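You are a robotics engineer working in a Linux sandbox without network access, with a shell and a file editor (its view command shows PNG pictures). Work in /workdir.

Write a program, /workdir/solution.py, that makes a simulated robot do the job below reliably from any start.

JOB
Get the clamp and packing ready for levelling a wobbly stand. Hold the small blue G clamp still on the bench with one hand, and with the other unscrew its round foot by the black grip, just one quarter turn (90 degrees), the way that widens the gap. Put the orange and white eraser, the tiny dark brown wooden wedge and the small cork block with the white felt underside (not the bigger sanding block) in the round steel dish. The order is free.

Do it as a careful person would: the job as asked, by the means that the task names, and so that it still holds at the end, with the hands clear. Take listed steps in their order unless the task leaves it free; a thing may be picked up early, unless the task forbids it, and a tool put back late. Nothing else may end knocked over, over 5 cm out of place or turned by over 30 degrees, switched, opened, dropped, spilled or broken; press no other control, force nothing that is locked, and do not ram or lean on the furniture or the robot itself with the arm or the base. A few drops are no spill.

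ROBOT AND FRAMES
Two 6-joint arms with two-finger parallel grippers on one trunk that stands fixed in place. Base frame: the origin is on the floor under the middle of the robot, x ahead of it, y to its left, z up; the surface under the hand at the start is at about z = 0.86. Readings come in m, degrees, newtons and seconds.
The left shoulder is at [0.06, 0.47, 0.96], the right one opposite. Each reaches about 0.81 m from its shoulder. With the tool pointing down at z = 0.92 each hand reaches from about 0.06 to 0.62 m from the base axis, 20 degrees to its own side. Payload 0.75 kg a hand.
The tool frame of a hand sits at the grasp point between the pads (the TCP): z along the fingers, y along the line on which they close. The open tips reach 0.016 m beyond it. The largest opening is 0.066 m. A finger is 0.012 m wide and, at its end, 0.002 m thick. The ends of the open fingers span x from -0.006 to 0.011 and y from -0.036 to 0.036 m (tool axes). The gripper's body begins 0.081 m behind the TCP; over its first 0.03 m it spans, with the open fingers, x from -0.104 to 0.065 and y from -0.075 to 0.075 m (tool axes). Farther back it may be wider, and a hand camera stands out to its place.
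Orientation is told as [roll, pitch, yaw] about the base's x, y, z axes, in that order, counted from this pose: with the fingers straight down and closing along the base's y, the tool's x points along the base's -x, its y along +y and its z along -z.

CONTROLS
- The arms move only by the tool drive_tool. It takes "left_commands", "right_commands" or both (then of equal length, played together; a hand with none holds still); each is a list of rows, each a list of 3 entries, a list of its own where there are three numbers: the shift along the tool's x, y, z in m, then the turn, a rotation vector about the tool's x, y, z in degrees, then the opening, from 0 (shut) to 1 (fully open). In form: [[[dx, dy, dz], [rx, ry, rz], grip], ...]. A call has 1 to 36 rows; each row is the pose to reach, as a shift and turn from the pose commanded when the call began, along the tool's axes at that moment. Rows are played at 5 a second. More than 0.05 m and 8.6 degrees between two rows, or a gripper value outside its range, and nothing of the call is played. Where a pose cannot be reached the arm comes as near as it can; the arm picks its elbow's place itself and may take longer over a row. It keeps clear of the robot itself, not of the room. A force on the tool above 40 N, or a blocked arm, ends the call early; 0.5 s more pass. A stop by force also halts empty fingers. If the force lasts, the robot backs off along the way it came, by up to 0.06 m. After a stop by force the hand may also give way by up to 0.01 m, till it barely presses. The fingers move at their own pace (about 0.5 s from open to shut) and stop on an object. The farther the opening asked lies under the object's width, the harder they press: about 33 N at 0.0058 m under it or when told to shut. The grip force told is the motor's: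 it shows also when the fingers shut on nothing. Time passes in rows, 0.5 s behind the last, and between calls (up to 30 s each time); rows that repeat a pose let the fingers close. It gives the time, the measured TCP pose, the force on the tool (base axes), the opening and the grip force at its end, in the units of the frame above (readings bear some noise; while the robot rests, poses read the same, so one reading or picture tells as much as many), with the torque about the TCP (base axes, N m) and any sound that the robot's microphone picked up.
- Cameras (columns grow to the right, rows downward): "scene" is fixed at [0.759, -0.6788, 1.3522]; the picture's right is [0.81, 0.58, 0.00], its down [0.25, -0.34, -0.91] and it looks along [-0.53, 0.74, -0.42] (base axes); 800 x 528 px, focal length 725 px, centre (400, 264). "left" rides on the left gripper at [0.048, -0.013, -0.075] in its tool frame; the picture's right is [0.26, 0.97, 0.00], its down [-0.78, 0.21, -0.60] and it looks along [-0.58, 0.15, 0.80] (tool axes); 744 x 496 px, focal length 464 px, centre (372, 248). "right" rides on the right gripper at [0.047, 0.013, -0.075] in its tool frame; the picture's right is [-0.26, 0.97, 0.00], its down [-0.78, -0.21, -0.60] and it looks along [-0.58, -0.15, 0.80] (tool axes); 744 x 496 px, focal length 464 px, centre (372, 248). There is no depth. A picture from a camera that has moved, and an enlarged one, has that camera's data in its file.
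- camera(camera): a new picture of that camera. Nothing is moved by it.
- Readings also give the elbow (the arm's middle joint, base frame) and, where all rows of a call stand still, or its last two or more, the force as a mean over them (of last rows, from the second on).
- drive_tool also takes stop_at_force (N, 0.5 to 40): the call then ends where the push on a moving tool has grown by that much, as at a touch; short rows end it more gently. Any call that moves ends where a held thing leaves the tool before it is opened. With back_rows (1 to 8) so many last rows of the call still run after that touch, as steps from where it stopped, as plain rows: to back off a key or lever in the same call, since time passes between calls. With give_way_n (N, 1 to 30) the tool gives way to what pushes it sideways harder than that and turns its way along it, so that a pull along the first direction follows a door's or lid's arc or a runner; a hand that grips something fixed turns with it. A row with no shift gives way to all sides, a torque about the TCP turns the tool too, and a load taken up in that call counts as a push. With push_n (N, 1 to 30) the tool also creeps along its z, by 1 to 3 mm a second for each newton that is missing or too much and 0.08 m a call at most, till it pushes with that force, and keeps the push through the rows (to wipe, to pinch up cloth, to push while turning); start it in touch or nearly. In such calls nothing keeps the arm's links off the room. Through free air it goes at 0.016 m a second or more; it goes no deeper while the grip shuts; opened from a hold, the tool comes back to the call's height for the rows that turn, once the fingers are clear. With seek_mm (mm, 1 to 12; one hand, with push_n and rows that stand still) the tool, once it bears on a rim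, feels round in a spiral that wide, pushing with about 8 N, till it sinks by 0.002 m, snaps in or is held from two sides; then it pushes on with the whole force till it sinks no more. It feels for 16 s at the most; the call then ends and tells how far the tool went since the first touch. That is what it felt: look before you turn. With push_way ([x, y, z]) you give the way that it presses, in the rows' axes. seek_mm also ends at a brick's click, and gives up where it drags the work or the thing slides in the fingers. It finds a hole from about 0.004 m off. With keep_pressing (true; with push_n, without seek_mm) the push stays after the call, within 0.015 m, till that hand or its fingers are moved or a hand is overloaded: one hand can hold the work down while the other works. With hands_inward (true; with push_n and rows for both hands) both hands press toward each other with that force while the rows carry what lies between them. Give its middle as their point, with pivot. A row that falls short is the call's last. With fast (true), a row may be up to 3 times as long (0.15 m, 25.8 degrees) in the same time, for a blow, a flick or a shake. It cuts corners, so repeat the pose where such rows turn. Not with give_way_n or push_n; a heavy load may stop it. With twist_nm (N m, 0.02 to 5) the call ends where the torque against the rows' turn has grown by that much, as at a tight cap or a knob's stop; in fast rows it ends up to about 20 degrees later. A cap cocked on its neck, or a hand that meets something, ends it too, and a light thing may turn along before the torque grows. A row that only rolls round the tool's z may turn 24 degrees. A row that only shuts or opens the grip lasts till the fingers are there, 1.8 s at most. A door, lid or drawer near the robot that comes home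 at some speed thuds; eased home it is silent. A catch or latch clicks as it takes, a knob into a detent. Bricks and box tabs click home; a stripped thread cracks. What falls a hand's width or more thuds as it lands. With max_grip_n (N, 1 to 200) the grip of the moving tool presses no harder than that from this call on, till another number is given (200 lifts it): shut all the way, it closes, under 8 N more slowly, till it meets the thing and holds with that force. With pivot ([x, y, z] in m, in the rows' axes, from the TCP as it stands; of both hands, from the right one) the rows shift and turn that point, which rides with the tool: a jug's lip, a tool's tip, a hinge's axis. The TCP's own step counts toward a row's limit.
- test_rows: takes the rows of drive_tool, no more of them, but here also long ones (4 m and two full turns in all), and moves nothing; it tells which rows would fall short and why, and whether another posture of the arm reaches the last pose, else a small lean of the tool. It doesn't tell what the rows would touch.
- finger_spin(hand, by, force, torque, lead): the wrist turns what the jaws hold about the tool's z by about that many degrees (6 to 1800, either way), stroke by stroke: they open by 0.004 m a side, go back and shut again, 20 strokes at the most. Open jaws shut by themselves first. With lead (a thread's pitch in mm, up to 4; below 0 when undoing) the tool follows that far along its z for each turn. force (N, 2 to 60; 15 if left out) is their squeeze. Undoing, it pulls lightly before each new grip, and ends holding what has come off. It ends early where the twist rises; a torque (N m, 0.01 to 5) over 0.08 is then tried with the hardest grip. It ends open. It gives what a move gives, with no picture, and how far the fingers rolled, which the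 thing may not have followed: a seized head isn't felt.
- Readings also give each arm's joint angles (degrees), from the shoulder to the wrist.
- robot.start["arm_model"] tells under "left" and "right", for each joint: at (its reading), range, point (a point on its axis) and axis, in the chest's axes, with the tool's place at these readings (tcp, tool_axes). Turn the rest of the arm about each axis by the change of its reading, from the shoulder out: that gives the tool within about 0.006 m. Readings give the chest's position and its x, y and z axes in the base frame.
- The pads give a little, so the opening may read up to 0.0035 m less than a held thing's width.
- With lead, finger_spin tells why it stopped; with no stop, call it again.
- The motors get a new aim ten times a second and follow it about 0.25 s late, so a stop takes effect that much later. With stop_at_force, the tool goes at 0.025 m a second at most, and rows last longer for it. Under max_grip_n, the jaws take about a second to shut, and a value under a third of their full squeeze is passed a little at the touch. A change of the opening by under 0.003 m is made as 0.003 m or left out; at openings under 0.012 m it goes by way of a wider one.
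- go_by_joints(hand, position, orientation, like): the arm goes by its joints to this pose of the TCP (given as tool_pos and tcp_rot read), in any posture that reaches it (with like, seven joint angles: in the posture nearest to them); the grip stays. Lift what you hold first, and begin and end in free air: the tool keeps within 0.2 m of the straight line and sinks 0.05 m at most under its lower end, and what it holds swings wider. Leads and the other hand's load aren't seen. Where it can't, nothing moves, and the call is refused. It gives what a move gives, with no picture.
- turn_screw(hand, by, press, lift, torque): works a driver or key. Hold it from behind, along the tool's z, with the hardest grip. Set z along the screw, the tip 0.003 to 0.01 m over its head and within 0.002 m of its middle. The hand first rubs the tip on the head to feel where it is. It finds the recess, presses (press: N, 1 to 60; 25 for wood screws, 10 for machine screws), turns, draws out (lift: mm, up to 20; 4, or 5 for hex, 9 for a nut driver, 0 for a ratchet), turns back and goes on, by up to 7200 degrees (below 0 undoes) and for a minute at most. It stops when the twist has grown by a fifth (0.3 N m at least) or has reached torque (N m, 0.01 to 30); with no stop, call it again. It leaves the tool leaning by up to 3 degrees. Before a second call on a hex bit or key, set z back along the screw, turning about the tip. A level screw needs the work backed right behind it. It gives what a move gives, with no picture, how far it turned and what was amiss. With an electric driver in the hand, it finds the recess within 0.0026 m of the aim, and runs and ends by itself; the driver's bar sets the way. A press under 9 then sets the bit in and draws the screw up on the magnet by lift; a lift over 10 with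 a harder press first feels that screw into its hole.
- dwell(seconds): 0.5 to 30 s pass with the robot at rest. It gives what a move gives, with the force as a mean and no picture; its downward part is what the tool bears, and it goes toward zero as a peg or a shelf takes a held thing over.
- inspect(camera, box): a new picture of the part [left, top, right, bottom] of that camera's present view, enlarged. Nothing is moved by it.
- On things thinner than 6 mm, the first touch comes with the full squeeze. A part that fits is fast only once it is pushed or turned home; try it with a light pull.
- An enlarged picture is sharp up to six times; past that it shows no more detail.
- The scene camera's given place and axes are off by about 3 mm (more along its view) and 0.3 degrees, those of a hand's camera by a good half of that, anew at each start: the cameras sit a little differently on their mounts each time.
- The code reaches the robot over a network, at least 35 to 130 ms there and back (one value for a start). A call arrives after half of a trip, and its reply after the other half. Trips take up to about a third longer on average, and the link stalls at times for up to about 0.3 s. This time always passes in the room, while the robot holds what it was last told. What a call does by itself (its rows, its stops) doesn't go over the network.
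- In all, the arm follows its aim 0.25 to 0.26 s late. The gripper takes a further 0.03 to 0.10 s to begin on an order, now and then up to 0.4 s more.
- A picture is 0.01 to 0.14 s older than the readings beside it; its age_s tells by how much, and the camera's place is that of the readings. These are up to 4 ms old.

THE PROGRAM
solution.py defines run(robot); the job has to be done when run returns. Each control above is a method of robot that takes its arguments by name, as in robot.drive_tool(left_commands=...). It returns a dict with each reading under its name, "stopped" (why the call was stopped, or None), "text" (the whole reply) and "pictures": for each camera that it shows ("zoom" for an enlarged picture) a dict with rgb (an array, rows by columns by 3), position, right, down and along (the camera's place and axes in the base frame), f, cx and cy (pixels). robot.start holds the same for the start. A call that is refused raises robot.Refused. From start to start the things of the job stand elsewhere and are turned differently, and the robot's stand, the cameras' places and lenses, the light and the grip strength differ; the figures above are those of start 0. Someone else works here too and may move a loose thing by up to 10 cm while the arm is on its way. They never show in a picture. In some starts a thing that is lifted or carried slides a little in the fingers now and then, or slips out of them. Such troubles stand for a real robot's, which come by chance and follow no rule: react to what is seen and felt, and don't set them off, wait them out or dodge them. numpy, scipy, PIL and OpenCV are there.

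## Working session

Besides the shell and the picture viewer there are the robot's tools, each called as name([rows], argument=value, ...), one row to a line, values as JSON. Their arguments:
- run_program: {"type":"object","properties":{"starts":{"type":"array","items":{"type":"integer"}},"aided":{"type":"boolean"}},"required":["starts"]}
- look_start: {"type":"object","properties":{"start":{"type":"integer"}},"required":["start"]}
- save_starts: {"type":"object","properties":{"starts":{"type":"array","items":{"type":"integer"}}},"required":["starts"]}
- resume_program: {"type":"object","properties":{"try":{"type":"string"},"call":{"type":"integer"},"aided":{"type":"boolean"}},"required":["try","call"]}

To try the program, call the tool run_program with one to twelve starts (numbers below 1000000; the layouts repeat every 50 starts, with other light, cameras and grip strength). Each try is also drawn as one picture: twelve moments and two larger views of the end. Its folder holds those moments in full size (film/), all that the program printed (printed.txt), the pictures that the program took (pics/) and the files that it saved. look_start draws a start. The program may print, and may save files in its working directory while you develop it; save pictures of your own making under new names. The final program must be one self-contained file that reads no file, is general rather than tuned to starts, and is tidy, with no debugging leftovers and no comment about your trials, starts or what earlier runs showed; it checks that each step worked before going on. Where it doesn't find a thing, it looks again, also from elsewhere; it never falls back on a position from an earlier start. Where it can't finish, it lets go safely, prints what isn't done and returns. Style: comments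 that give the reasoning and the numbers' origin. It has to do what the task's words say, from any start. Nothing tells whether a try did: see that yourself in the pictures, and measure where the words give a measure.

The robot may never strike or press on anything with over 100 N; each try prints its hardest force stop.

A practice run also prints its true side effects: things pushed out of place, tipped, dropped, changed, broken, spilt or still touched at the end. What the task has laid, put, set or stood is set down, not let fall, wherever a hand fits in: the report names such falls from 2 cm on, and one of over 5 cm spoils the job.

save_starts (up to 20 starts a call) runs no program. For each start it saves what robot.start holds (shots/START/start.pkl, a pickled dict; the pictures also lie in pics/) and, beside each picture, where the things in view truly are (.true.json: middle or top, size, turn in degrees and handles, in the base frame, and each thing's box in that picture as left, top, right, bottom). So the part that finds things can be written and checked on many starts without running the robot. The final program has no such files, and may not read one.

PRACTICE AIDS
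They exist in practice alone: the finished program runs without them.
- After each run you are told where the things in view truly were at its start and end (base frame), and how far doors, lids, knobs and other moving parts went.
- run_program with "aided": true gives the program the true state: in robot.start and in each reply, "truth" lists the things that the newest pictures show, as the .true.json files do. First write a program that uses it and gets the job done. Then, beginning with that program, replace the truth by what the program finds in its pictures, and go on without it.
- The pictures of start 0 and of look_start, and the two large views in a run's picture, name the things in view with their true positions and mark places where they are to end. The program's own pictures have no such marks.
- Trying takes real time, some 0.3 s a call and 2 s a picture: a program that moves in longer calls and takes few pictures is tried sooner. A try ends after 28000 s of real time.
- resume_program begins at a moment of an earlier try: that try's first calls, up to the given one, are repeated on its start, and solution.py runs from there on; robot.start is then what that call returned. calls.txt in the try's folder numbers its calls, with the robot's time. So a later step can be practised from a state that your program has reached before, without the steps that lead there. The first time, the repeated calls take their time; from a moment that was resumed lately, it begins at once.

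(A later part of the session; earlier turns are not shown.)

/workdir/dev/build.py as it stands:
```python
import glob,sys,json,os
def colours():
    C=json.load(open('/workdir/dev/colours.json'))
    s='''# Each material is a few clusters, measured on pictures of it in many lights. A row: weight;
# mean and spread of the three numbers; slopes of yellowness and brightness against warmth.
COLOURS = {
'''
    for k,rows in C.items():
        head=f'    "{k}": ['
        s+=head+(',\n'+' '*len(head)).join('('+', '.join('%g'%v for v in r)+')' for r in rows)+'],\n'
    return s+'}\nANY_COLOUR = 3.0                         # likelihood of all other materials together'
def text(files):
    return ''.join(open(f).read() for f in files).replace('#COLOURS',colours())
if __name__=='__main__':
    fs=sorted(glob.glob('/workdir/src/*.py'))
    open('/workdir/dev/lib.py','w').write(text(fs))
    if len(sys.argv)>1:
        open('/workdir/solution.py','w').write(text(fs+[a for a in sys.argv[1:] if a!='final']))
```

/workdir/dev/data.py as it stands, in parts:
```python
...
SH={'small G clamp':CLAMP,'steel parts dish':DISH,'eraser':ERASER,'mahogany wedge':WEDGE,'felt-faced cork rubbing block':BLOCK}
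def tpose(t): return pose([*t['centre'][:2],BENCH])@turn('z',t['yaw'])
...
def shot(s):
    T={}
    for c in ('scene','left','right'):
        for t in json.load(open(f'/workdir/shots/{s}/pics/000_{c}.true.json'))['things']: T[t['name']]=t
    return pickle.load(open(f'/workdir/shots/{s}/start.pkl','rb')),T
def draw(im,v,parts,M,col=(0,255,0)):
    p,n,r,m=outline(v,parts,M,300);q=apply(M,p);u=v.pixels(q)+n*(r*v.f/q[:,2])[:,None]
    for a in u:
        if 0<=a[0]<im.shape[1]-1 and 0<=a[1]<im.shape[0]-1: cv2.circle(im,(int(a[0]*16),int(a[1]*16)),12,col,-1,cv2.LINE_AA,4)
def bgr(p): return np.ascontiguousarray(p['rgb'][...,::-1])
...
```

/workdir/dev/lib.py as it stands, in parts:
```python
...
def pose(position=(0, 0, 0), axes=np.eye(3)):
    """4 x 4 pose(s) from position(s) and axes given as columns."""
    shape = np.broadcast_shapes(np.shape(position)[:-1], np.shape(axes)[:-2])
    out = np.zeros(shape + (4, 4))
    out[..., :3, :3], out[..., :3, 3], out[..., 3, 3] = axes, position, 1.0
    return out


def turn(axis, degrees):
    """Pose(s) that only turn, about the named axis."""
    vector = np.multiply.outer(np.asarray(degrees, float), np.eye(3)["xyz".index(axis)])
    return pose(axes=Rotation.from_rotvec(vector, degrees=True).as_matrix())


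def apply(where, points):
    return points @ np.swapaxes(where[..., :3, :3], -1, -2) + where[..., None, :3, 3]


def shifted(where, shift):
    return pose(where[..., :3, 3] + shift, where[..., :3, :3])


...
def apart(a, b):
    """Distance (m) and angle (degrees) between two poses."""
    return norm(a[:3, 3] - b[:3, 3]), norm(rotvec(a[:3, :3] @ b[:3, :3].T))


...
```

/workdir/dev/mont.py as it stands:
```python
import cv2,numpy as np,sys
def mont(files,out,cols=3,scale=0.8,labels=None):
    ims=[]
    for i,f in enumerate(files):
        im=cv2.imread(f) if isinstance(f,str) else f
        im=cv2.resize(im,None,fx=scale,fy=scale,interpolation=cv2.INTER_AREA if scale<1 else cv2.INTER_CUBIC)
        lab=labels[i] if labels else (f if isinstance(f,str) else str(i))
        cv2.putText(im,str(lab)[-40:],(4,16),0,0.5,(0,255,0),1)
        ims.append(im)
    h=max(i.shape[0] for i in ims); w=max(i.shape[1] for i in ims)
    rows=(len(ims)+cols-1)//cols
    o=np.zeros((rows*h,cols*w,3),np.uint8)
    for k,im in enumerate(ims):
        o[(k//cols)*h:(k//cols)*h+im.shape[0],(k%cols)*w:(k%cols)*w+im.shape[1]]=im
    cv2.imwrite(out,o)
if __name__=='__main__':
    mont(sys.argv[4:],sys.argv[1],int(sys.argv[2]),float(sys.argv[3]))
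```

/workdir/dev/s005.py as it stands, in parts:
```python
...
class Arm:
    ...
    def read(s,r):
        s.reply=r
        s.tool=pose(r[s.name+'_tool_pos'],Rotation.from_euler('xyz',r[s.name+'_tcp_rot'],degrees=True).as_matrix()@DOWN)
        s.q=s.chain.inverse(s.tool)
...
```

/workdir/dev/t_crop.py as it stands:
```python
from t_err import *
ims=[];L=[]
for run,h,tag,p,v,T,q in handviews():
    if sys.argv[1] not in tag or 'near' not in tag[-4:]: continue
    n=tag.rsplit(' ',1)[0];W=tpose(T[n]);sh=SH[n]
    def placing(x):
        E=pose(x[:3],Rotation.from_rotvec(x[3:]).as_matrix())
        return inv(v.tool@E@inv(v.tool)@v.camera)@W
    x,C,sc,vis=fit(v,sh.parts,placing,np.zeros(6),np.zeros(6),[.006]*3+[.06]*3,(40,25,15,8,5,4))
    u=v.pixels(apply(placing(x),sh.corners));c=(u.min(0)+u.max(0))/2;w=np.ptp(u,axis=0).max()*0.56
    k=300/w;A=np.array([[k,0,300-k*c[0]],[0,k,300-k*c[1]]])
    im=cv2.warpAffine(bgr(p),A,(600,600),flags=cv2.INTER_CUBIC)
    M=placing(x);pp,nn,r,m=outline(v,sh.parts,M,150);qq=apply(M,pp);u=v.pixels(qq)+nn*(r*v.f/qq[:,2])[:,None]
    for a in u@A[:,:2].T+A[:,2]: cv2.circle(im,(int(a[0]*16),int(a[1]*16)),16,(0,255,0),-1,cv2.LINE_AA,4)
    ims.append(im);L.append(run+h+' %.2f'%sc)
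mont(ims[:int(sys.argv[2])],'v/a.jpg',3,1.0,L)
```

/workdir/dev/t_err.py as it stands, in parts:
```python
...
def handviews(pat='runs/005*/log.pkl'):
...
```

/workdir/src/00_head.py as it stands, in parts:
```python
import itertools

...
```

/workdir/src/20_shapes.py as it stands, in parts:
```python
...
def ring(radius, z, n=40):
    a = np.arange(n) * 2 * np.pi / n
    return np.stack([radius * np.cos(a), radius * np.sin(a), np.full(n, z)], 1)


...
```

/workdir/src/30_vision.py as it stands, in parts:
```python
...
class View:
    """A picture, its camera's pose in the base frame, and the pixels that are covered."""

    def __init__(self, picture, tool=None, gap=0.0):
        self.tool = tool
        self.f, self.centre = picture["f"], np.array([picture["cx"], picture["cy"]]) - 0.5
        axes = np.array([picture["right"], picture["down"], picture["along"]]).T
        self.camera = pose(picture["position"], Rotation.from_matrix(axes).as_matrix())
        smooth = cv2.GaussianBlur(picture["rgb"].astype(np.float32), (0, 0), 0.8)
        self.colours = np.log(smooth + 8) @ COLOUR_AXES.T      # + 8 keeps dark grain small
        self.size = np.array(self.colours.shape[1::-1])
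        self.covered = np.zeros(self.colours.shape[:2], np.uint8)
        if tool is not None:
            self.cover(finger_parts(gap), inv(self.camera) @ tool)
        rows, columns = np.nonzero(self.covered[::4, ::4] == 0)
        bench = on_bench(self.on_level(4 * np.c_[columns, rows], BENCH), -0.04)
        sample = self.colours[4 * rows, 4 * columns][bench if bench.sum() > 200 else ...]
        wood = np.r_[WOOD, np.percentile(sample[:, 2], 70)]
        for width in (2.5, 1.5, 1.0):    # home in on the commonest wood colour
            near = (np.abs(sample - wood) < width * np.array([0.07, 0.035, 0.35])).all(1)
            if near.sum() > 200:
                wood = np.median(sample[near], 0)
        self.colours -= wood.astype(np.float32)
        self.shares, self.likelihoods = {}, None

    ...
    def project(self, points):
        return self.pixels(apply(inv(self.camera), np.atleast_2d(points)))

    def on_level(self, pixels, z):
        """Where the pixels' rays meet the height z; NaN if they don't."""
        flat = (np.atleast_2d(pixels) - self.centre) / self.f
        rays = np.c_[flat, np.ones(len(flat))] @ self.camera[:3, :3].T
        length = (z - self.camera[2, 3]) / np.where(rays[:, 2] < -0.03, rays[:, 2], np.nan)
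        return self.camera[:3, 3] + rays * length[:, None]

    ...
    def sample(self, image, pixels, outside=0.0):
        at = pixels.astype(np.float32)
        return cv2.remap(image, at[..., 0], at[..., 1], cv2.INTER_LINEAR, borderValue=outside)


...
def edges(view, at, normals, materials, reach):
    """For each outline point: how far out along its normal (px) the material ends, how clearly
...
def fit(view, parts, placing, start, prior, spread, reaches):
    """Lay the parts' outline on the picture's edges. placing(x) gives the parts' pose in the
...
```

View /workdir/v/a.jpg

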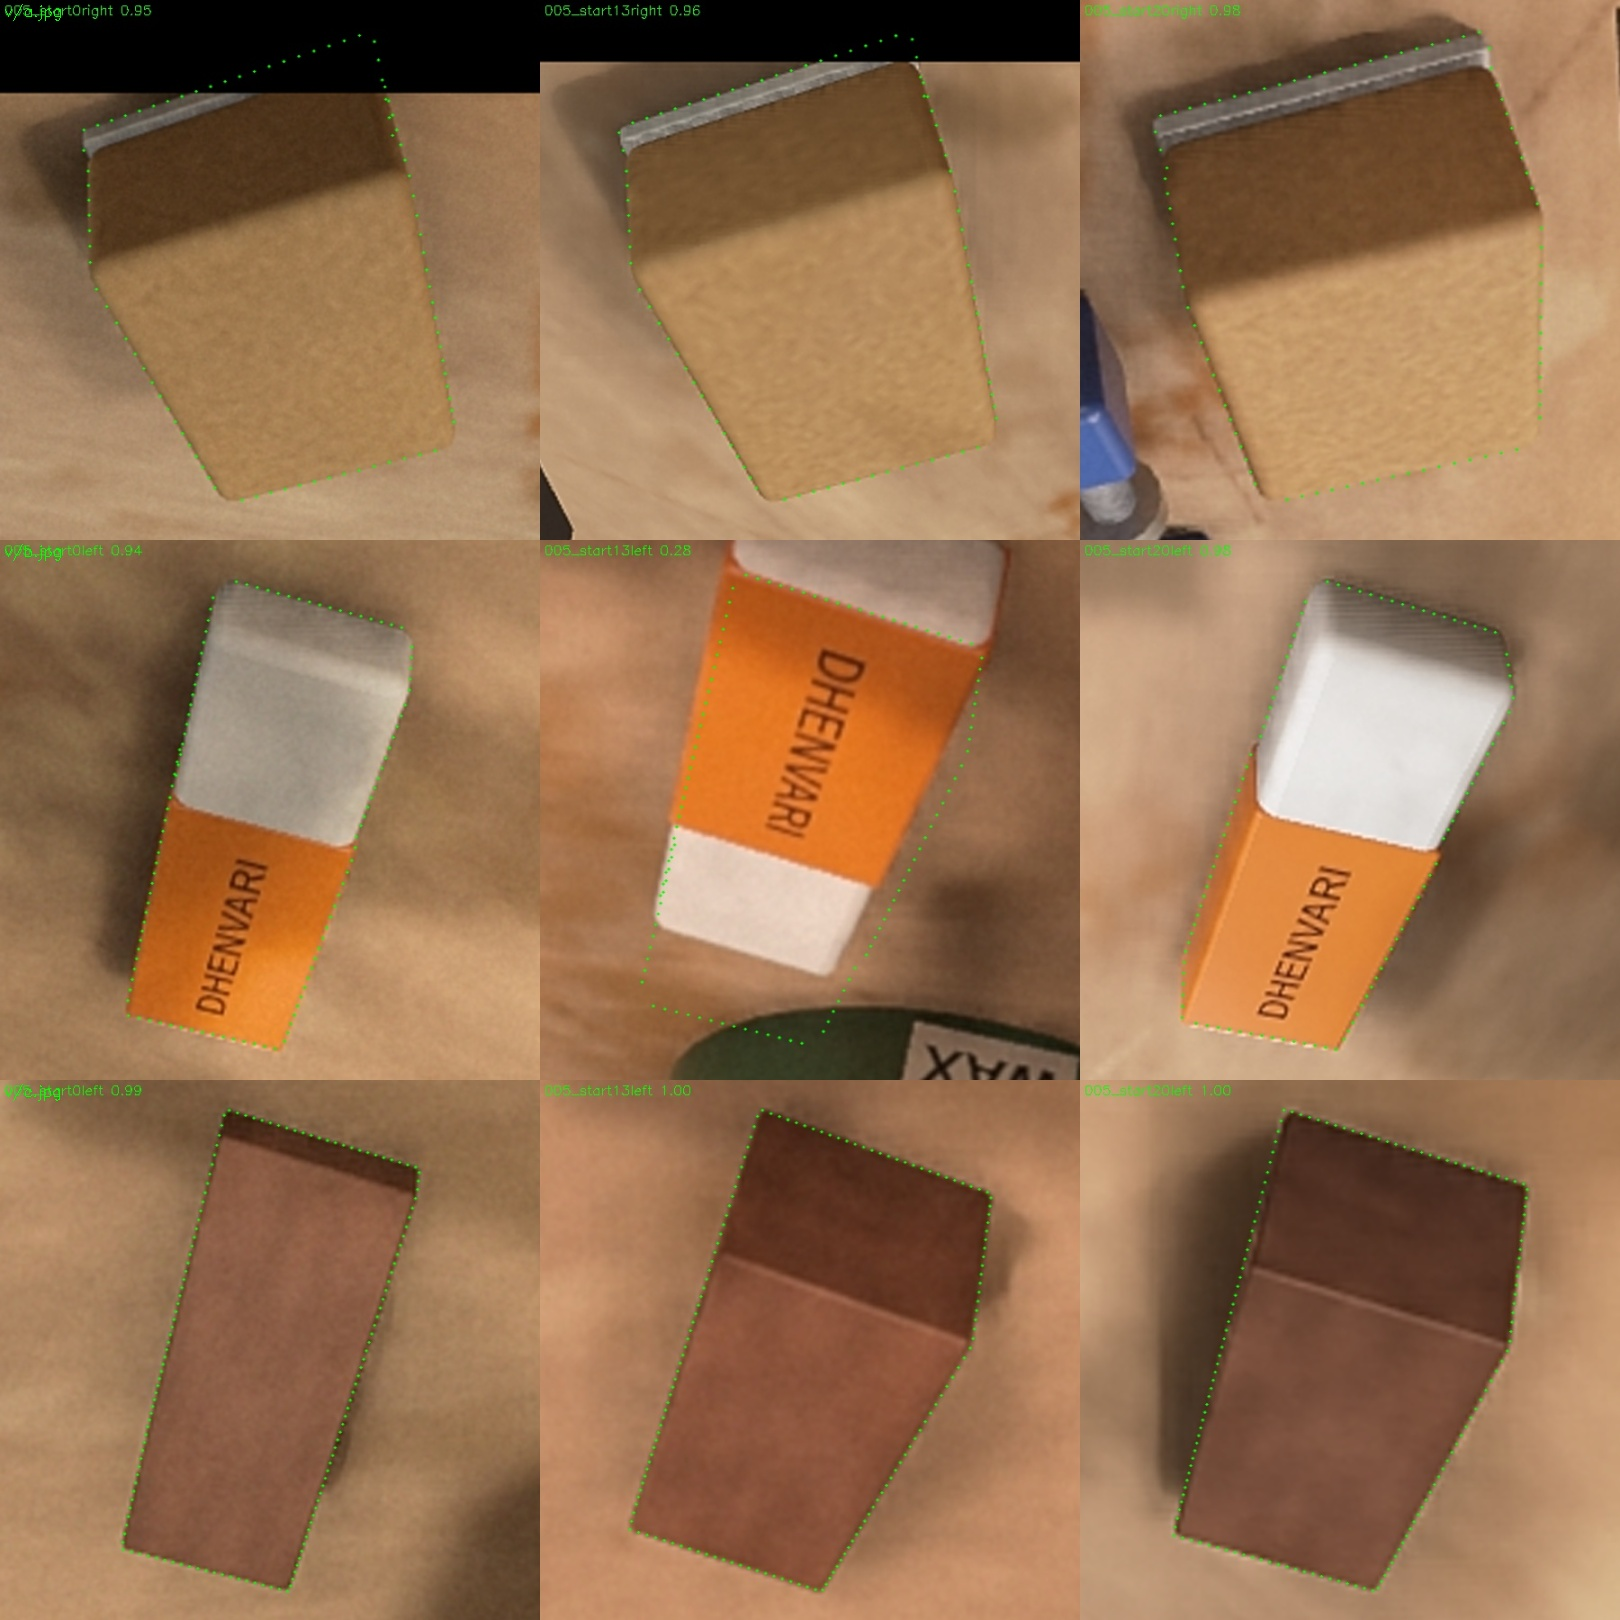

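```bash
cd /workdir; cat > dev/t_gap.py <<'E'
from data import *
def rect(t,n=30):
    a,b=np.array(t['size'][:2])/2;s=np.linspace(-1,1,n)
    if 'dish' in t['name'] or 'tin' in t['name']: P=ring(max(a,b),0,80)
    else: P=np.concatenate([np.c_[s*a,s*0+k*b,s*0] for k in(-1,1)]+[np.c_[s*0+k*a,s*b,s*0] for k in(-1,1)])
    return apply(tpose(t),P)[:,:2]
G={};S={}
for s in range(35):
    st,T=shot(s)
    for n,t in T.items():
        if 'size' in t: S.setdefault(n,[]).append(t['centre']+t['size'])
    for n in SH:
        if n not in T: continue
        for m,t in T.items():
            if m!=n and 'size' in t and t['foot_top_z'][1]>0.862:
                d=norm(rect(T[n])[:,None]-rect(t),axis=-1).min()
                if d<0.06: G.setdefault((n,m),[]).append((int(d*1000),s))
for n,a in S.items():
    a=np.array(a)
    if len(a)>2 or a[:,0].min()<0.75: print(n,len(a),a[:,:2].min(0),a[:,:2].max(0),np.median(a[:,3:],0))
for k,v in G.items(): print(k,sorted(v)[:8],len(v))
D=np.array([[norm(np.array(shot(s)[1]['steel parts dish']['centre'][:2])-[0.06,y]) for y in (.47,-.47)] for s in range(35)]);print(np.sort(D,0).T)
E
python dev/t_gap.py
```

```text
small G clamp 35 [ 0.349 -0.051] [0.465 0.112] [0.108 0.072 0.024]
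eraser 35 [0.522 0.065] [0.69  0.285] [0.062 0.022 0.012]
steel parts dish 35 [ 0.495 -0.088] [0.6 0.1] [0.15  0.146 0.042]
mahogany wedge 35 [0.319 0.087] [0.547 0.387] [0.044 0.02  0.02 ]
felt-faced cork rubbing block 35 [ 0.243 -0.344] [ 0.539 -0.045] [0.06  0.045 0.032]
maple headstock veneer 32 [ 0.545 -0.27 ] [ 0.645 -0.12 ] [0.17  0.09  0.003]
slotted rosewood fingerboard 1 [0.31 0.55] [0.31 0.55] [0.46  0.058 0.007]
glue brush 2 [ 0.65  -0.229] [ 0.65  -0.129] [0.189 0.028 0.014]
black humbucker pickup 1 [ 0.67 -0.43] [ 0.67 -0.43] [0.083 0.036 0.018]
sanding block 3 [0.65 0.2 ] [0.65 0.3 ] [0.11  0.062 0.03 ]
('small G clamp', 'steel parts dish') [(10, 19), (15, 18), (16, 3), (16, 16), (17, 22), (18, 23), (19, 12), (19, 33)] 35
('steel parts dish', 'small G clamp') [(10, 19), (15, 18), (16, 3), (16, 16), (17, 22), (18, 23), (19, 12), (19, 33)] 35
('steel parts dish', 'maple headstock veneer') [(19, 17), (20, 8), (31, 34), (32, 0), (38, 10), (39, 31), (41, 22), (47, 1)] 28
('steel parts dish', 'eraser') [(26, 18), (33, 15), (34, 1), (44, 14), (47, 8), (55, 13), (58, 20), (59, 6)] 8
('eraser', 'steel parts dish') [(26, 18), (33, 15), (34, 1), (44, 14), (47, 8), (55, 13), (58, 20), (59, 6)] 8
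('eraser', 'mahogany wedge') [(49, 3), (56, 27)] 2
('mahogany wedge', 'eraser') [(49, 3), (56, 27)] 2
('small G clamp', 'mahogany wedge') [(26, 32), (46, 5), (48, 16)] 3
('small G clamp', 'felt-faced cork rubbing block') [(25, 5), (25, 21), (26, 31), (33, 33), (35, 20), (48, 6), (50, 30), (55, 8)] 8
('mahogany wedge', 'small G clamp') [(26, 32), (46, 5), (48, 16)] 3
('felt-faced cork rubbing block', 'small G clamp') [(25, 5), (25, 21), (26, 31), (33, 33), (35, 20), (48, 6), (50, 30), (55, 8)] 8
('felt-faced cork rubbing block', 'maple headstock veneer') [(13, 17), (33, 29), (34, 25), (44, 18), (57, 24)] 5
('steel parts dish', 'felt-faced cork rubbing block') [(36, 28), (40, 31)] 2
('felt-faced cork rubbing block', 'steel parts dish') [(36, 28), (40, 31)] 2
('steel parts dish', 'mahogany wedge') [(44, 32)] 1
('mahogany wedge', 'steel parts dish') [(44, 32)] 1
('eraser', 'sanding block') [(44, 33)] 1
[[0.614 0.614 0.615 0.62  0.63  0.643 0.646 0.651 0.651 0.652 0.652 0.652 0.673 0.686 0.686 0.686 0.686 0.686 0.689 0.689 0.69  0.69  0.691 0.697 0.699 0.702 0.709 0.722 0.722 0.722 0.722 0.722
  0.722 0.722 0.743]
 [0.591 0.601 0.621 0.637 0.637 0.639 0.639 0.639 0.639 0.651 0.657 0.661 0.664 0.672 0.672 0.672 0.672 0.672 0.674 0.674 0.674 0.676 0.7   0.707 0.707 0.707 0.709 0.709 0.709 0.72  0.733 0.743
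  0.743 0.744 0.752]]
```

```bash
cd /workdir; cat > src/20_shapes.py <<'E'
# ---------------------------------------------------------------------- shapes
# Sizes were measured on the things and are written in mm. A thing is a set of convex parts;
# its frame has the origin under its middle, x along its length and z up.
BENCH = 0.86                             # height of the bench top
WORK_AREA = np.array([[0.18, -0.52], [0.82, 0.55]])     # the part of it that the arms reach


def on_bench(points, margin=0.0):
    flat = np.asarray(points)[..., :2]
    return ((flat > WORK_AREA[0] - margin) & (flat < WORK_AREA[1] + margin)).all(-1)


class Part:
    """A convex piece: its corners, drawn in by the radius of its rounded edges."""

    def __init__(self, material, corners, rounding=0.0):
        self.material = material
        self.corners, self.rounding = np.asarray(corners, float) / 1000, rounding / 1000
        self.low = self.corners.min(0) - self.rounding
        self.high = self.corners.max(0) + self.rounding

    def distance(self, points):
        """From the points to the box round the part; below 0 inside it."""
        out = np.maximum(self.low - points, points - self.high)
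        return norm(np.maximum(out, 0), axis=-1) + np.minimum(out.max(-1), 0)


def box(material, x, y, z, rounding=0.0):
    sides = [(low + rounding, high - rounding) for low, high in (x, y, z)]
    return Part(material, list(itertools.product(*sides)), rounding)


def ring(radius, z, n=40):
    a = np.arange(n) * 2 * np.pi / n
    return np.stack([radius * np.cos(a), radius * np.sin(a), np.full(n, z)], 1)


class Shape:
    """The first part is the one that is searched for by its colour. `rests` are the turns that
    put the shape on its other sides, as it may lie after a fall."""

    def __init__(self, name, parts, rests=()):
        self.name, self.parts, self.material = name, parts, parts[0].material
        self.corners = np.concatenate([
            p.corners + p.rounding * np.sign(p.corners - p.corners.mean(0)) for p in parts])
        main = np.concatenate([p.corners for p in parts if p.material == self.material])
        self.middle, self.radius = main.mean(0), np.ptp(main, axis=0)[:2].mean() / 2
        self.rests = [np.eye(4)]
        for rest in rests:
            turned = apply(rest, self.corners)
            low, high = turned.min(0), turned.max(0)
            self.rests.append(shifted(rest, -np.r_[(low + high)[:2] / 2, low[2]]))


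# The screw's axis runs along the clamp's x; the grip is an octagonal prism on it.
GRIP_MIDDLE = np.array([0.117, -0.025, 0.012])
GRIP_WIDTH = 0.020                       # across the flats


def grip_part(degrees=0.0):
    a = np.radians(degrees + 22.5 + 45 * np.arange(8))
    return Part("black", [[x, -25 + 10.7 * np.cos(b), 11.7 + 10.7 * np.sin(b)]
                          for x in (94, 139.5) for b in a])


CLAMP = Shape("clamp", [box("blue", (-54, 54), (20.4, 36), (0, 24), 2.5),       # back
                        box("blue", (30, 54), (-36, 20.4), (0, 24), 2.5),       # nut
                        box("blue", (-54, -38.4), (-36, 20.4), (0, 24), 2.5),   # fixed jaw
                        grip_part()])
ERASER = Shape("eraser", [box("orange", (-29.5, 8.6), (-11.3, 11.3), (0, 12), 0.5),     # sleeve
                          box("white", (8.6, 31), (-11, 11), (0, 12), 1.9),
                          box("white", (-31, -27), (-11, 11), (0, 12), 1.9)],
               [turn("x", 90)])
WEDGE = Shape("wedge", [Part("mahogany", [[x, y, z] for y in (-10, 10) for x, z in
                                          ((-22, 0), (21.5, 0), (21.5, 4.6), (-22, 20))])],
              [turn("x", 90), turn("x", -90), turn("y", 160.5), turn("y", -90)])
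BLOCK = Shape("cork block", [box("cork", (-30, 30), (-22.5, 22.5), (4, 32), 2.7),
                             box("white", (-30, 30), (-22.5, 22.5), (0, 4), 0.7)],
              [turn("x", 180), turn("x", 90), turn("y", 90)])
# The dish's outside mirrors the bench, so only its grey opening is looked for.
DISH_RIM, DISH_HEIGHT = 0.075, 0.042
DISH = Shape("dish", [Part("steel", ring(1000 * DISH_RIM, 1000 * DISH_HEIGHT))])

# A finger in the tool frame: z, its extent in x, and in y outward from the pad.
FINGER = np.array([(16, -2, 8.5, 0, 2), (-35, -18, 17.5, 5, 31), (-55, -24, 21, 7, 33)])


def finger_parts(gap):
    """The two claw-shaped fingers in the tool frame, at this opening (m)."""
    return [Part("black", [[x, side * (500 * gap + y), z] for z, x0, x1, y0, y1 in FINGER
                           for x in (x0, x1) for y in (y0, y1)]) for side in (-1, 1)]


E
python - <<'E'
s=open('/workdir/src/30_vision.py').read()
s=s.replace('''    def __init__(self, picture, tool=None, gap=0.0):
        self.tool = tool
''','''    def __init__(self, picture, tool=None, gap=0.0):
        self.tool = tool
''')
open('/workdir/src/30_vision.py','w').write(s)
E
cat > src/35_search.py <<'E'
def silhouette(view, parts, in_camera, to_small, size):
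    """The parts drawn from back to front on a small picture: a mask for each material."""
    masks = {p.material: np.zeros((size, size), np.float32) for p in parts}
    for part in sorted(parts, key=lambda p: -apply(in_camera, p.corners)[:, 2].mean()):
        hull = np.clip(16 * to_small(view.hull(part, in_camera)), -1e5, 1e5).astype(np.int32)
        for material, mask in masks.items():
            cv2.fillConvexPoly(mask, hull, float(material == part.material), shift=4)
    return masks


def spots(view, shape, level, count=5):
    """Places on the bench where the picture has a patch of the shape's colour and rough size."""
    (x0, y0), (x1, y1) = WORK_AREA
    step, height = 0.005, level + shape.middle[2]
    grid = np.moveaxis(np.mgrid[x0:x1:step, y0:y1:step, height:height + 1], 0, -1)[:, :, 0]
    share = view.sample(view.share(shape.material) * (view.covered == 0), view.project(grid))
    rays = grid - view.camera[:3, 3]
    share *= rays[..., 2] < -0.2 * norm(rays, axis=-1)      # flatter rays smear a thing out
    radius = shape.radius / step
    peaks = (ndimage.gaussian_filter(share, radius / 2)
             - 0.8 * ndimage.gaussian_filter(share, radius * 1.5))
    top = (peaks == ndimage.maximum_filter(peaks, int(2 * radius))) & (peaks > 0.08)
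    return grid[top][np.argsort(-peaks[top])[:count]]


def matches(view, shape, spot, level, count=3):
    """The poses near a spot whose silhouettes match the colours best, on any side and turned
    any way. The picture is scaled down to 10 px for the shape's radius."""
    size, half = 110, 35
    scale = 10 * norm(spot - view.camera[:3, 3]) / (shape.radius * view.f)
    middle = view.project(spot)[0]
    pixels = middle + (np.dstack(np.meshgrid(*[np.arange(size)] * 2)) - size / 2) / scale
    visible = np.float32(view.sample(view.covered, pixels, 1) == 0)
    shares = {p.material: view.sample(view.share(p.material), pixels) * visible
              for p in shape.parts}

    def total(image, mask):
        return cv2.matchTemplate(image, mask, cv2.TM_CCORR)

    found = []
    for rest, yaw in itertools.product(shape.rests, range(0, 360, 360 if shape is DISH else 15)):
        lying = turn("z", yaw) @ rest
        own = apply(lying, shape.middle[None])[0]
        lying = shifted(lying, np.r_[spot[:2] - own[:2], level])
        masks = silhouette(view, shape.parts, inv(view.camera) @ lying,
                           lambda at: (at - middle) * scale + half, 2 * half)
        whole = sum(masks.values())
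        halo = cv2.dilate(whole, np.ones((7, 7))) - whole
        # The tenth added below the line keeps a pose from winning by being hidden.
        score = (sum(total(shares[m], masks[m]) for m in masks)
                 / (total(visible, whole) + 0.1 * whole.sum() + 1)
                 - total(shares[shape.material], halo) / (total(visible, halo) + 1))
        _, best, _, corner = cv2.minMaxLoc(score)
        there = view.on_level(middle + (np.array(corner) + half - size / 2) / scale, spot[2])[0]
        if best > 0.25 and on_bench(there):
            found.append((best - 0.05 * (rest is not shape.rests[0]), shifted(lying, there - spot)))
    found.sort(key=lambda f: -f[0])
    return [f[1] for f in found[:count] if f[0] > found[0][0] - 0.1]


Sighting = collections.namedtuple("Sighting", "pose error quality visible")


def small_pose(x):
    return pose(x[:3], Rotation.from_rotvec(x[3:]).as_matrix())


def filling(view, parts, in_camera):
    """The share of the visible silhouette that has the colours it should."""
    at = np.concatenate([view.hull(p, in_camera) for p in parts])
    low, size = at.min(0), 48
    scale = size / np.ptp(at, axis=0).max()
    pixels = low + np.dstack(np.meshgrid(*[np.arange(size)] * 2)) / scale
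    visible = view.sample(view.covered, pixels, 1) == 0
    masks = silhouette(view, parts, in_camera, lambda p: (p - low) * scale, size)
    right = sum((view.sample(view.share(m), pixels) * masks[m])[visible].sum() for m in masks)
    return right / (sum(masks.values())[visible].sum() + 1)


def sight(view, shape, guess, firm=False):
    """Fit a shape that lies near the guess, together with the error of the camera's pose.
    With `firm` the guess is trusted, so that what is off is put down to the camera."""
    mount = inv(view.camera) @ view.pivot

    def lying(x):
        return shifted(turn("z", np.degrees(x[2])) @ pose(axes=guess[:3, :3]),
                       guess[:3, 3] + [x[0], x[1], 0])

    def placing(x):
        return mount @ inv(view.pivot @ small_pose(x[3:])) @ lying(x)

    size = min(shape.radius, 0.03) * view.f / norm(guess[:3, 3] - view.camera[:3, 3])
    reaches = np.clip(size * np.array([0.6, 0.4, 0.25, 0.15, 0.1, 0.07]), 3, 50)
    spread = np.r_[(0.003, 0.003, 0.1) if firm else (0.03, 0.03, 0.5), view.spread]
    x, _, on_edge, visible = fit(view, shape.parts, placing, np.zeros(9), np.zeros(9), spread,
                                 reaches)
    strain = np.sum((x[3:] / view.spread) ** 2)     # a thing of another size needs a wrong camera
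    quality = on_edge * min(1.0, 0.4 + filling(view, shape.parts, placing(x))) / (1 + (strain / 25) ** 2)
    return Sighting(lying(x), small_pose(x[3:]), quality, visible)


def merit(sighting):
    return sighting.quality * min(1.0, 0.3 + sighting.visible)


def search(view, shape, level=BENCH):
    """Sightings of the shape anywhere in the picture, the best first."""
    found = []
    for spot in spots(view, shape, level):
        tried = [sight(view, shape, guess) for guess in matches(view, shape, spot, level)]
        found += sorted(tried, key=merit)[-1:]
    return sorted(found, key=merit, reverse=True)


E
sed -i 's/^import itertools/import collections\nimport itertools/' src/00_head.py
python - <<'E'
s=open('/workdir/src/30_vision.py').read()
s=s.replace('''        self.tool = tool
''','')
s=s.replace('''        smooth = cv2.Gauss''','''        # How far the camera may be from there (m, radians), as a shift and turn of the pivot.
        self.pivot = self.camera if tool is None else tool
        self.spread = np.repeat((0.003, 0.005) if tool is None else (0.0035, 0.04), 3)
        smooth = cv2.Gauss''')
open('/workdir/src/30_vision.py','w').write(s)
E
sed -i 's/v\.tool/v.pivot/g' dev/t_err.py dev/t_crop.py dev/fitdims.py
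python dev/build.py; cat > dev/t_search.py <<'E'
from data import *
import time
rows={n:[] for n in SH};t0=time.time()
for s in range(35):
    st,T=shot(s);v=View(st['pictures']['scene']);o=[]
    for n,sh in SH.items():
        F=search(v,sh);W=tpose(T[n]);d=[norm((f.pose-W)[:2,3]) for f in F]
        good=[i for i,x in enumerate(d) if x<0.025];bad=[merit(f) for f,x in zip(F,d) if x>=0.025]
        if good:
            f=F[good[0]];a=apart(f.pose,W)[1];a=0 if sh is DISH else a if sh is CLAMP or sh is WEDGE else min(a,180-a)
            o.append('%.2f/%.2f %2d %3d%s'%(merit(f),max(bad,default=0),d[good[0]]*1000,a,'!' if good[0] else ' '))
        else: o.append('MISS/%.2f      !!'%max(bad,default=0))
    print('%2d'%s,' | '.join(o))
print(time.time()-t0)
E
python dev/t_search.py
```

```text
 0 0.84/0.00  4   0  | 0.93/0.17  5   0  | 0.88/0.00 10   0  | 0.98/0.59 17   5  | 0.79/0.38  1   0 
 1 0.67/0.00 10   0  | 0.97/0.24  4   0  | 0.51/0.00  6   0  | 0.95/0.67 14   0  | 0.82/0.42  9   0 
 2 0.70/0.00 10   0  | 0.96/0.00 12   0  | 0.90/0.00 13   0  | 0.88/0.57 14   7  | 0.68/0.46 11   0 
 3 0.64/0.00  1   0  | 0.91/0.24  5   0  | 0.36/0.00  3   0  | 0.97/0.59  2   4  | 0.89/0.49  1   0 
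 4 0.78/0.00  6   0  | 0.96/0.22  3   0  | 0.77/0.00  8   0  | 0.93/0.62 11  14  | 0.99/0.31  4   0 
 5 0.61/0.00  7   0  | 0.92/0.31  8   0  | 0.65/0.00  8   0  | 0.97/0.62  8   0  | 0.49/0.56  9   0!
 6 0.63/0.00  8   0  | 0.96/0.28  5   0  | 0.47/0.00 10   1  | 0.97/0.54  4   1  | 0.81/0.41 12   1 
 7 0.61/0.00  7   3  | 0.93/0.21  3   0  | 0.69/0.00  5   0  | 0.96/0.57  6   5  | 0.72/0.49  6   0 
 8 0.83/0.00  4   0  | 0.98/0.00  8   0  | 0.51/0.33  6   0  | 0.94/0.55  3   1  | 0.53/0.35  5   1 
 9 0.88/0.00  4   0  | 0.94/0.21  8   0  | MISS/0.00      !! | 0.96/0.65  2   1  | 0.63/0.45  4   0 
10 0.66/0.00 10   0  | 0.97/0.23  0   0  | 0.77/0.00 13   1  | 0.97/0.70 19   2  | 0.38/0.43 21  30!
11 0.66/0.00  8   0  | 0.94/0.28  6   0  | 0.31/0.00  8   0  | 0.98/0.59 13   4  | 0.46/0.67 21  89!
12 0.72/0.00  6   0  | 0.92/0.13 12   0  | MISS/0.00      !! | 0.89/0.60 10  24  | 0.82/0.35  9   0 
13 0.79/0.23 17   0  | 0.98/0.00  9   0  | 0.70/0.00 16   0  | 0.98/0.60 24 179  | 0.83/0.55 12   0 
14 0.59/0.00  5   0  | 0.96/0.27  5   0  | 0.44/0.00  4   0  | 0.99/0.65  5   0  | 0.82/0.43  6   1 
15 0.70/0.00  5   1  | 0.95/0.24  7   0  | 0.34/0.00  6   0  | 0.96/0.59  6   4  | 0.96/0.66  6   0 
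16 0.56/0.00  9   0  | 0.97/0.26  4   0  | 0.48/0.00  8   0  | 1.00/0.65  9   0  | 0.68/0.65  7   1 
17 0.47/0.00  5   0  | 0.89/0.30  3   0  | 0.35/0.00  2   0  | 0.92/0.80  8   2  | 0.76/0.41  3   0 
18 0.75/0.00  3   1  | 0.94/0.26  2   0  | 0.62/0.00  0   0  | 0.94/0.59  1 179  | 1.00/0.37  0   0 
19 0.97/0.00  6   0  | 0.92/0.00  7   0  | 0.52/0.00  6   5  | 0.90/0.62  7   6  | 0.84/0.27  4   0 
20 0.60/0.00  3   0  | 0.98/0.26  2   0  | 0.50/0.00 10   1  | 0.92/0.68 10   8  | 0.47/0.25 16   1 
21 MISS/0.69      !! | 0.96/0.00 20   0  | 0.53/0.00 24   2  | 0.93/0.58 18 179  | MISS/0.56      !!
22 0.84/0.00  6   0  | 0.99/0.00  3   0  | 0.56/0.00  4   0  | 0.99/0.62  5   0  | 0.64/0.49  7   1 
23 0.69/0.00  1   0  | 0.91/0.25  7   0  | 0.61/0.00  4   0  | 0.93/0.56  2   4  | 0.35/0.65  2  89!
24 0.63/0.00  7   0  | 0.65/0.24 13   0  | 0.40/0.00 10   1  | 0.89/0.55 10   6  | 0.60/0.49  8   0 
25 0.90/0.00  5   0  | 0.97/0.15 11   0  | 0.46/0.00  4   0  | 0.98/0.51  3   1  | 0.66/0.29 12   8 
26 0.83/0.00  7   0  | 0.96/0.00  8   0  | 0.47/0.00  7   8  | 0.99/0.60  7   1  | 0.35/0.30 18   8 
27 0.51/0.00  3   0  | 0.96/0.31  8   0  | 0.78/0.00  6   0  | 0.97/0.65  6   2  | 0.74/0.56  9   1 
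28 0.81/0.00  2   0  | 0.94/0.00  2   0  | 0.66/0.00  4   0  | 0.92/0.59  7   7  | 0.99/0.33  1   0 
29 0.73/0.00  7   0  | 0.97/0.28 10   0  | 0.65/0.35 12   0  | 0.95/0.72 14 179  | 0.75/0.40  7   0 
30 0.60/0.00  3   0  | 0.96/0.32  1   0  | MISS/0.00      !! | 0.99/0.64  5   0  | 0.68/0.65  4   1 
31 0.82/0.00  4   0  | 0.95/0.00  4   0  | 0.37/0.00 21  80  | 0.76/0.65  8  90  | 0.91/0.38  3   0 
32 0.81/0.23  6   1  | 0.95/0.00  8   0  | 0.44/0.00  4   0  | 0.32/0.57  5   5! | 0.85/0.36  4   0 
33 0.63/0.00  6   0  | 0.98/0.21  0   0  | 0.70/0.00  6   0  | 0.95/0.63  9   2  | 0.91/0.34  4   0 
34 0.51/0.00  1   4  | 0.98/0.26  2   0  | 0.62/0.00  2   0  | 0.99/0.69  1   2  | 0.82/0.32  1   2 
152.53249502182007
```

```bash
cd /workdir; cat > dev/t_search2.py <<'E'
from t_err import *
R={n:([],[]) for n in SH};bad=[]
for run,h,tag,p,v,T,q in handviews():
    if 'far' not in tag[-4:]: continue
    for n,sh in SH.items():
        F=search(v,sh);W=tpose(T[n]);hit=False
        for f in F:
            d=norm((f.pose-W)[:2,3]);r=norm(W[:3,3]-v.camera[:3,3])
            if d<0.03+0.1*r:
                hit=True
                if tag.startswith(n): R[n][0].append(round(float(merit(f)),2))
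            elif merit(f)>0.4:
                R[n][1].append(round(float(merit(f)),2))
                im=bgr(p);draw(im,v,sh.parts,inv(v.camera)@v.pivot@inv(v.pivot@f.error)@f.pose);bad.append((merit(f),im,n[:10]+' %.2f'%merit(f)))
        if tag.startswith(n) and not hit: R[n][0].append(0)
for n in R: print(n,sorted(R[n][0]),'false',sorted(R[n][1])[::-1])
bad.sort(key=lambda b:-b[0]);mont([b[1] for b in bad[:9]],'v/a.jpg',3,0.7,[b[2] for b in bad[:9]])
E
python dev/t_search2.py
```

```text
small G clamp [0.32, 0.32, 0.33, 0.4, 0.84, 0.87, 0.88, 0.88, 0.89, 0.89, 0.9, 0.9, 0.9, 0.9, 0.9, 0.9, 0.91, 0.91, 0.91, 0.91, 0.91, 0.91] false []
steel parts dish [0.89, 0.91, 0.93, 0.93, 0.93, 0.94, 0.95, 0.95, 0.95, 0.96, 0.96, 0.96, 0.96, 0.97, 0.97, 0.97, 0.97, 0.98, 0.98, 0.98] false [0.58, 0.56, 0.53, 0.47, 0.45, 0.44, 0.43, 0.4, 0.4]
eraser [0.78, 0.79, 0.81, 0.81, 0.83, 0.9] false []
mahogany wedge [0.97, 0.97, 0.98, 0.99, 0.99, 1.0] false [0.75, 0.75, 0.68, 0.67, 0.66, 0.64, 0.63, 0.62, 0.62, 0.62, 0.61, 0.61, 0.61, 0.61, 0.61, 0.61, 0.6, 0.6, 0.59, 0.59, 0.59, 0.59, 0.58, 0.58, 0.58, 0.58, 0.58, 0.57, 0.57, 0.57, 0.57, 0.56, 0.56, 0.54, 0.54, 0.53, 0.53, 0.53, 0.53, 0.53, 0.52, 0.52, 0.52, 0.51, 0.51, 0.5, 0.49, 0.48, 0.48, 0.47, 0.46, 0.46, 0.44, 0.43, 0.43, 0.42, 0.42, 0.41, 0.41]
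felt-faced cork rubbing block [0.46, 0.78, 0.8, 0.85, 0.96, 0.97] false [0.54, 0.54, 0.52, 0.51, 0.51, 0.5, 0.48, 0.47, 0.46, 0.45, 0.44, 0.43, 0.43, 0.43, 0.42, 0.41, 0.41, 0.4, 0.4, 0.4]
```

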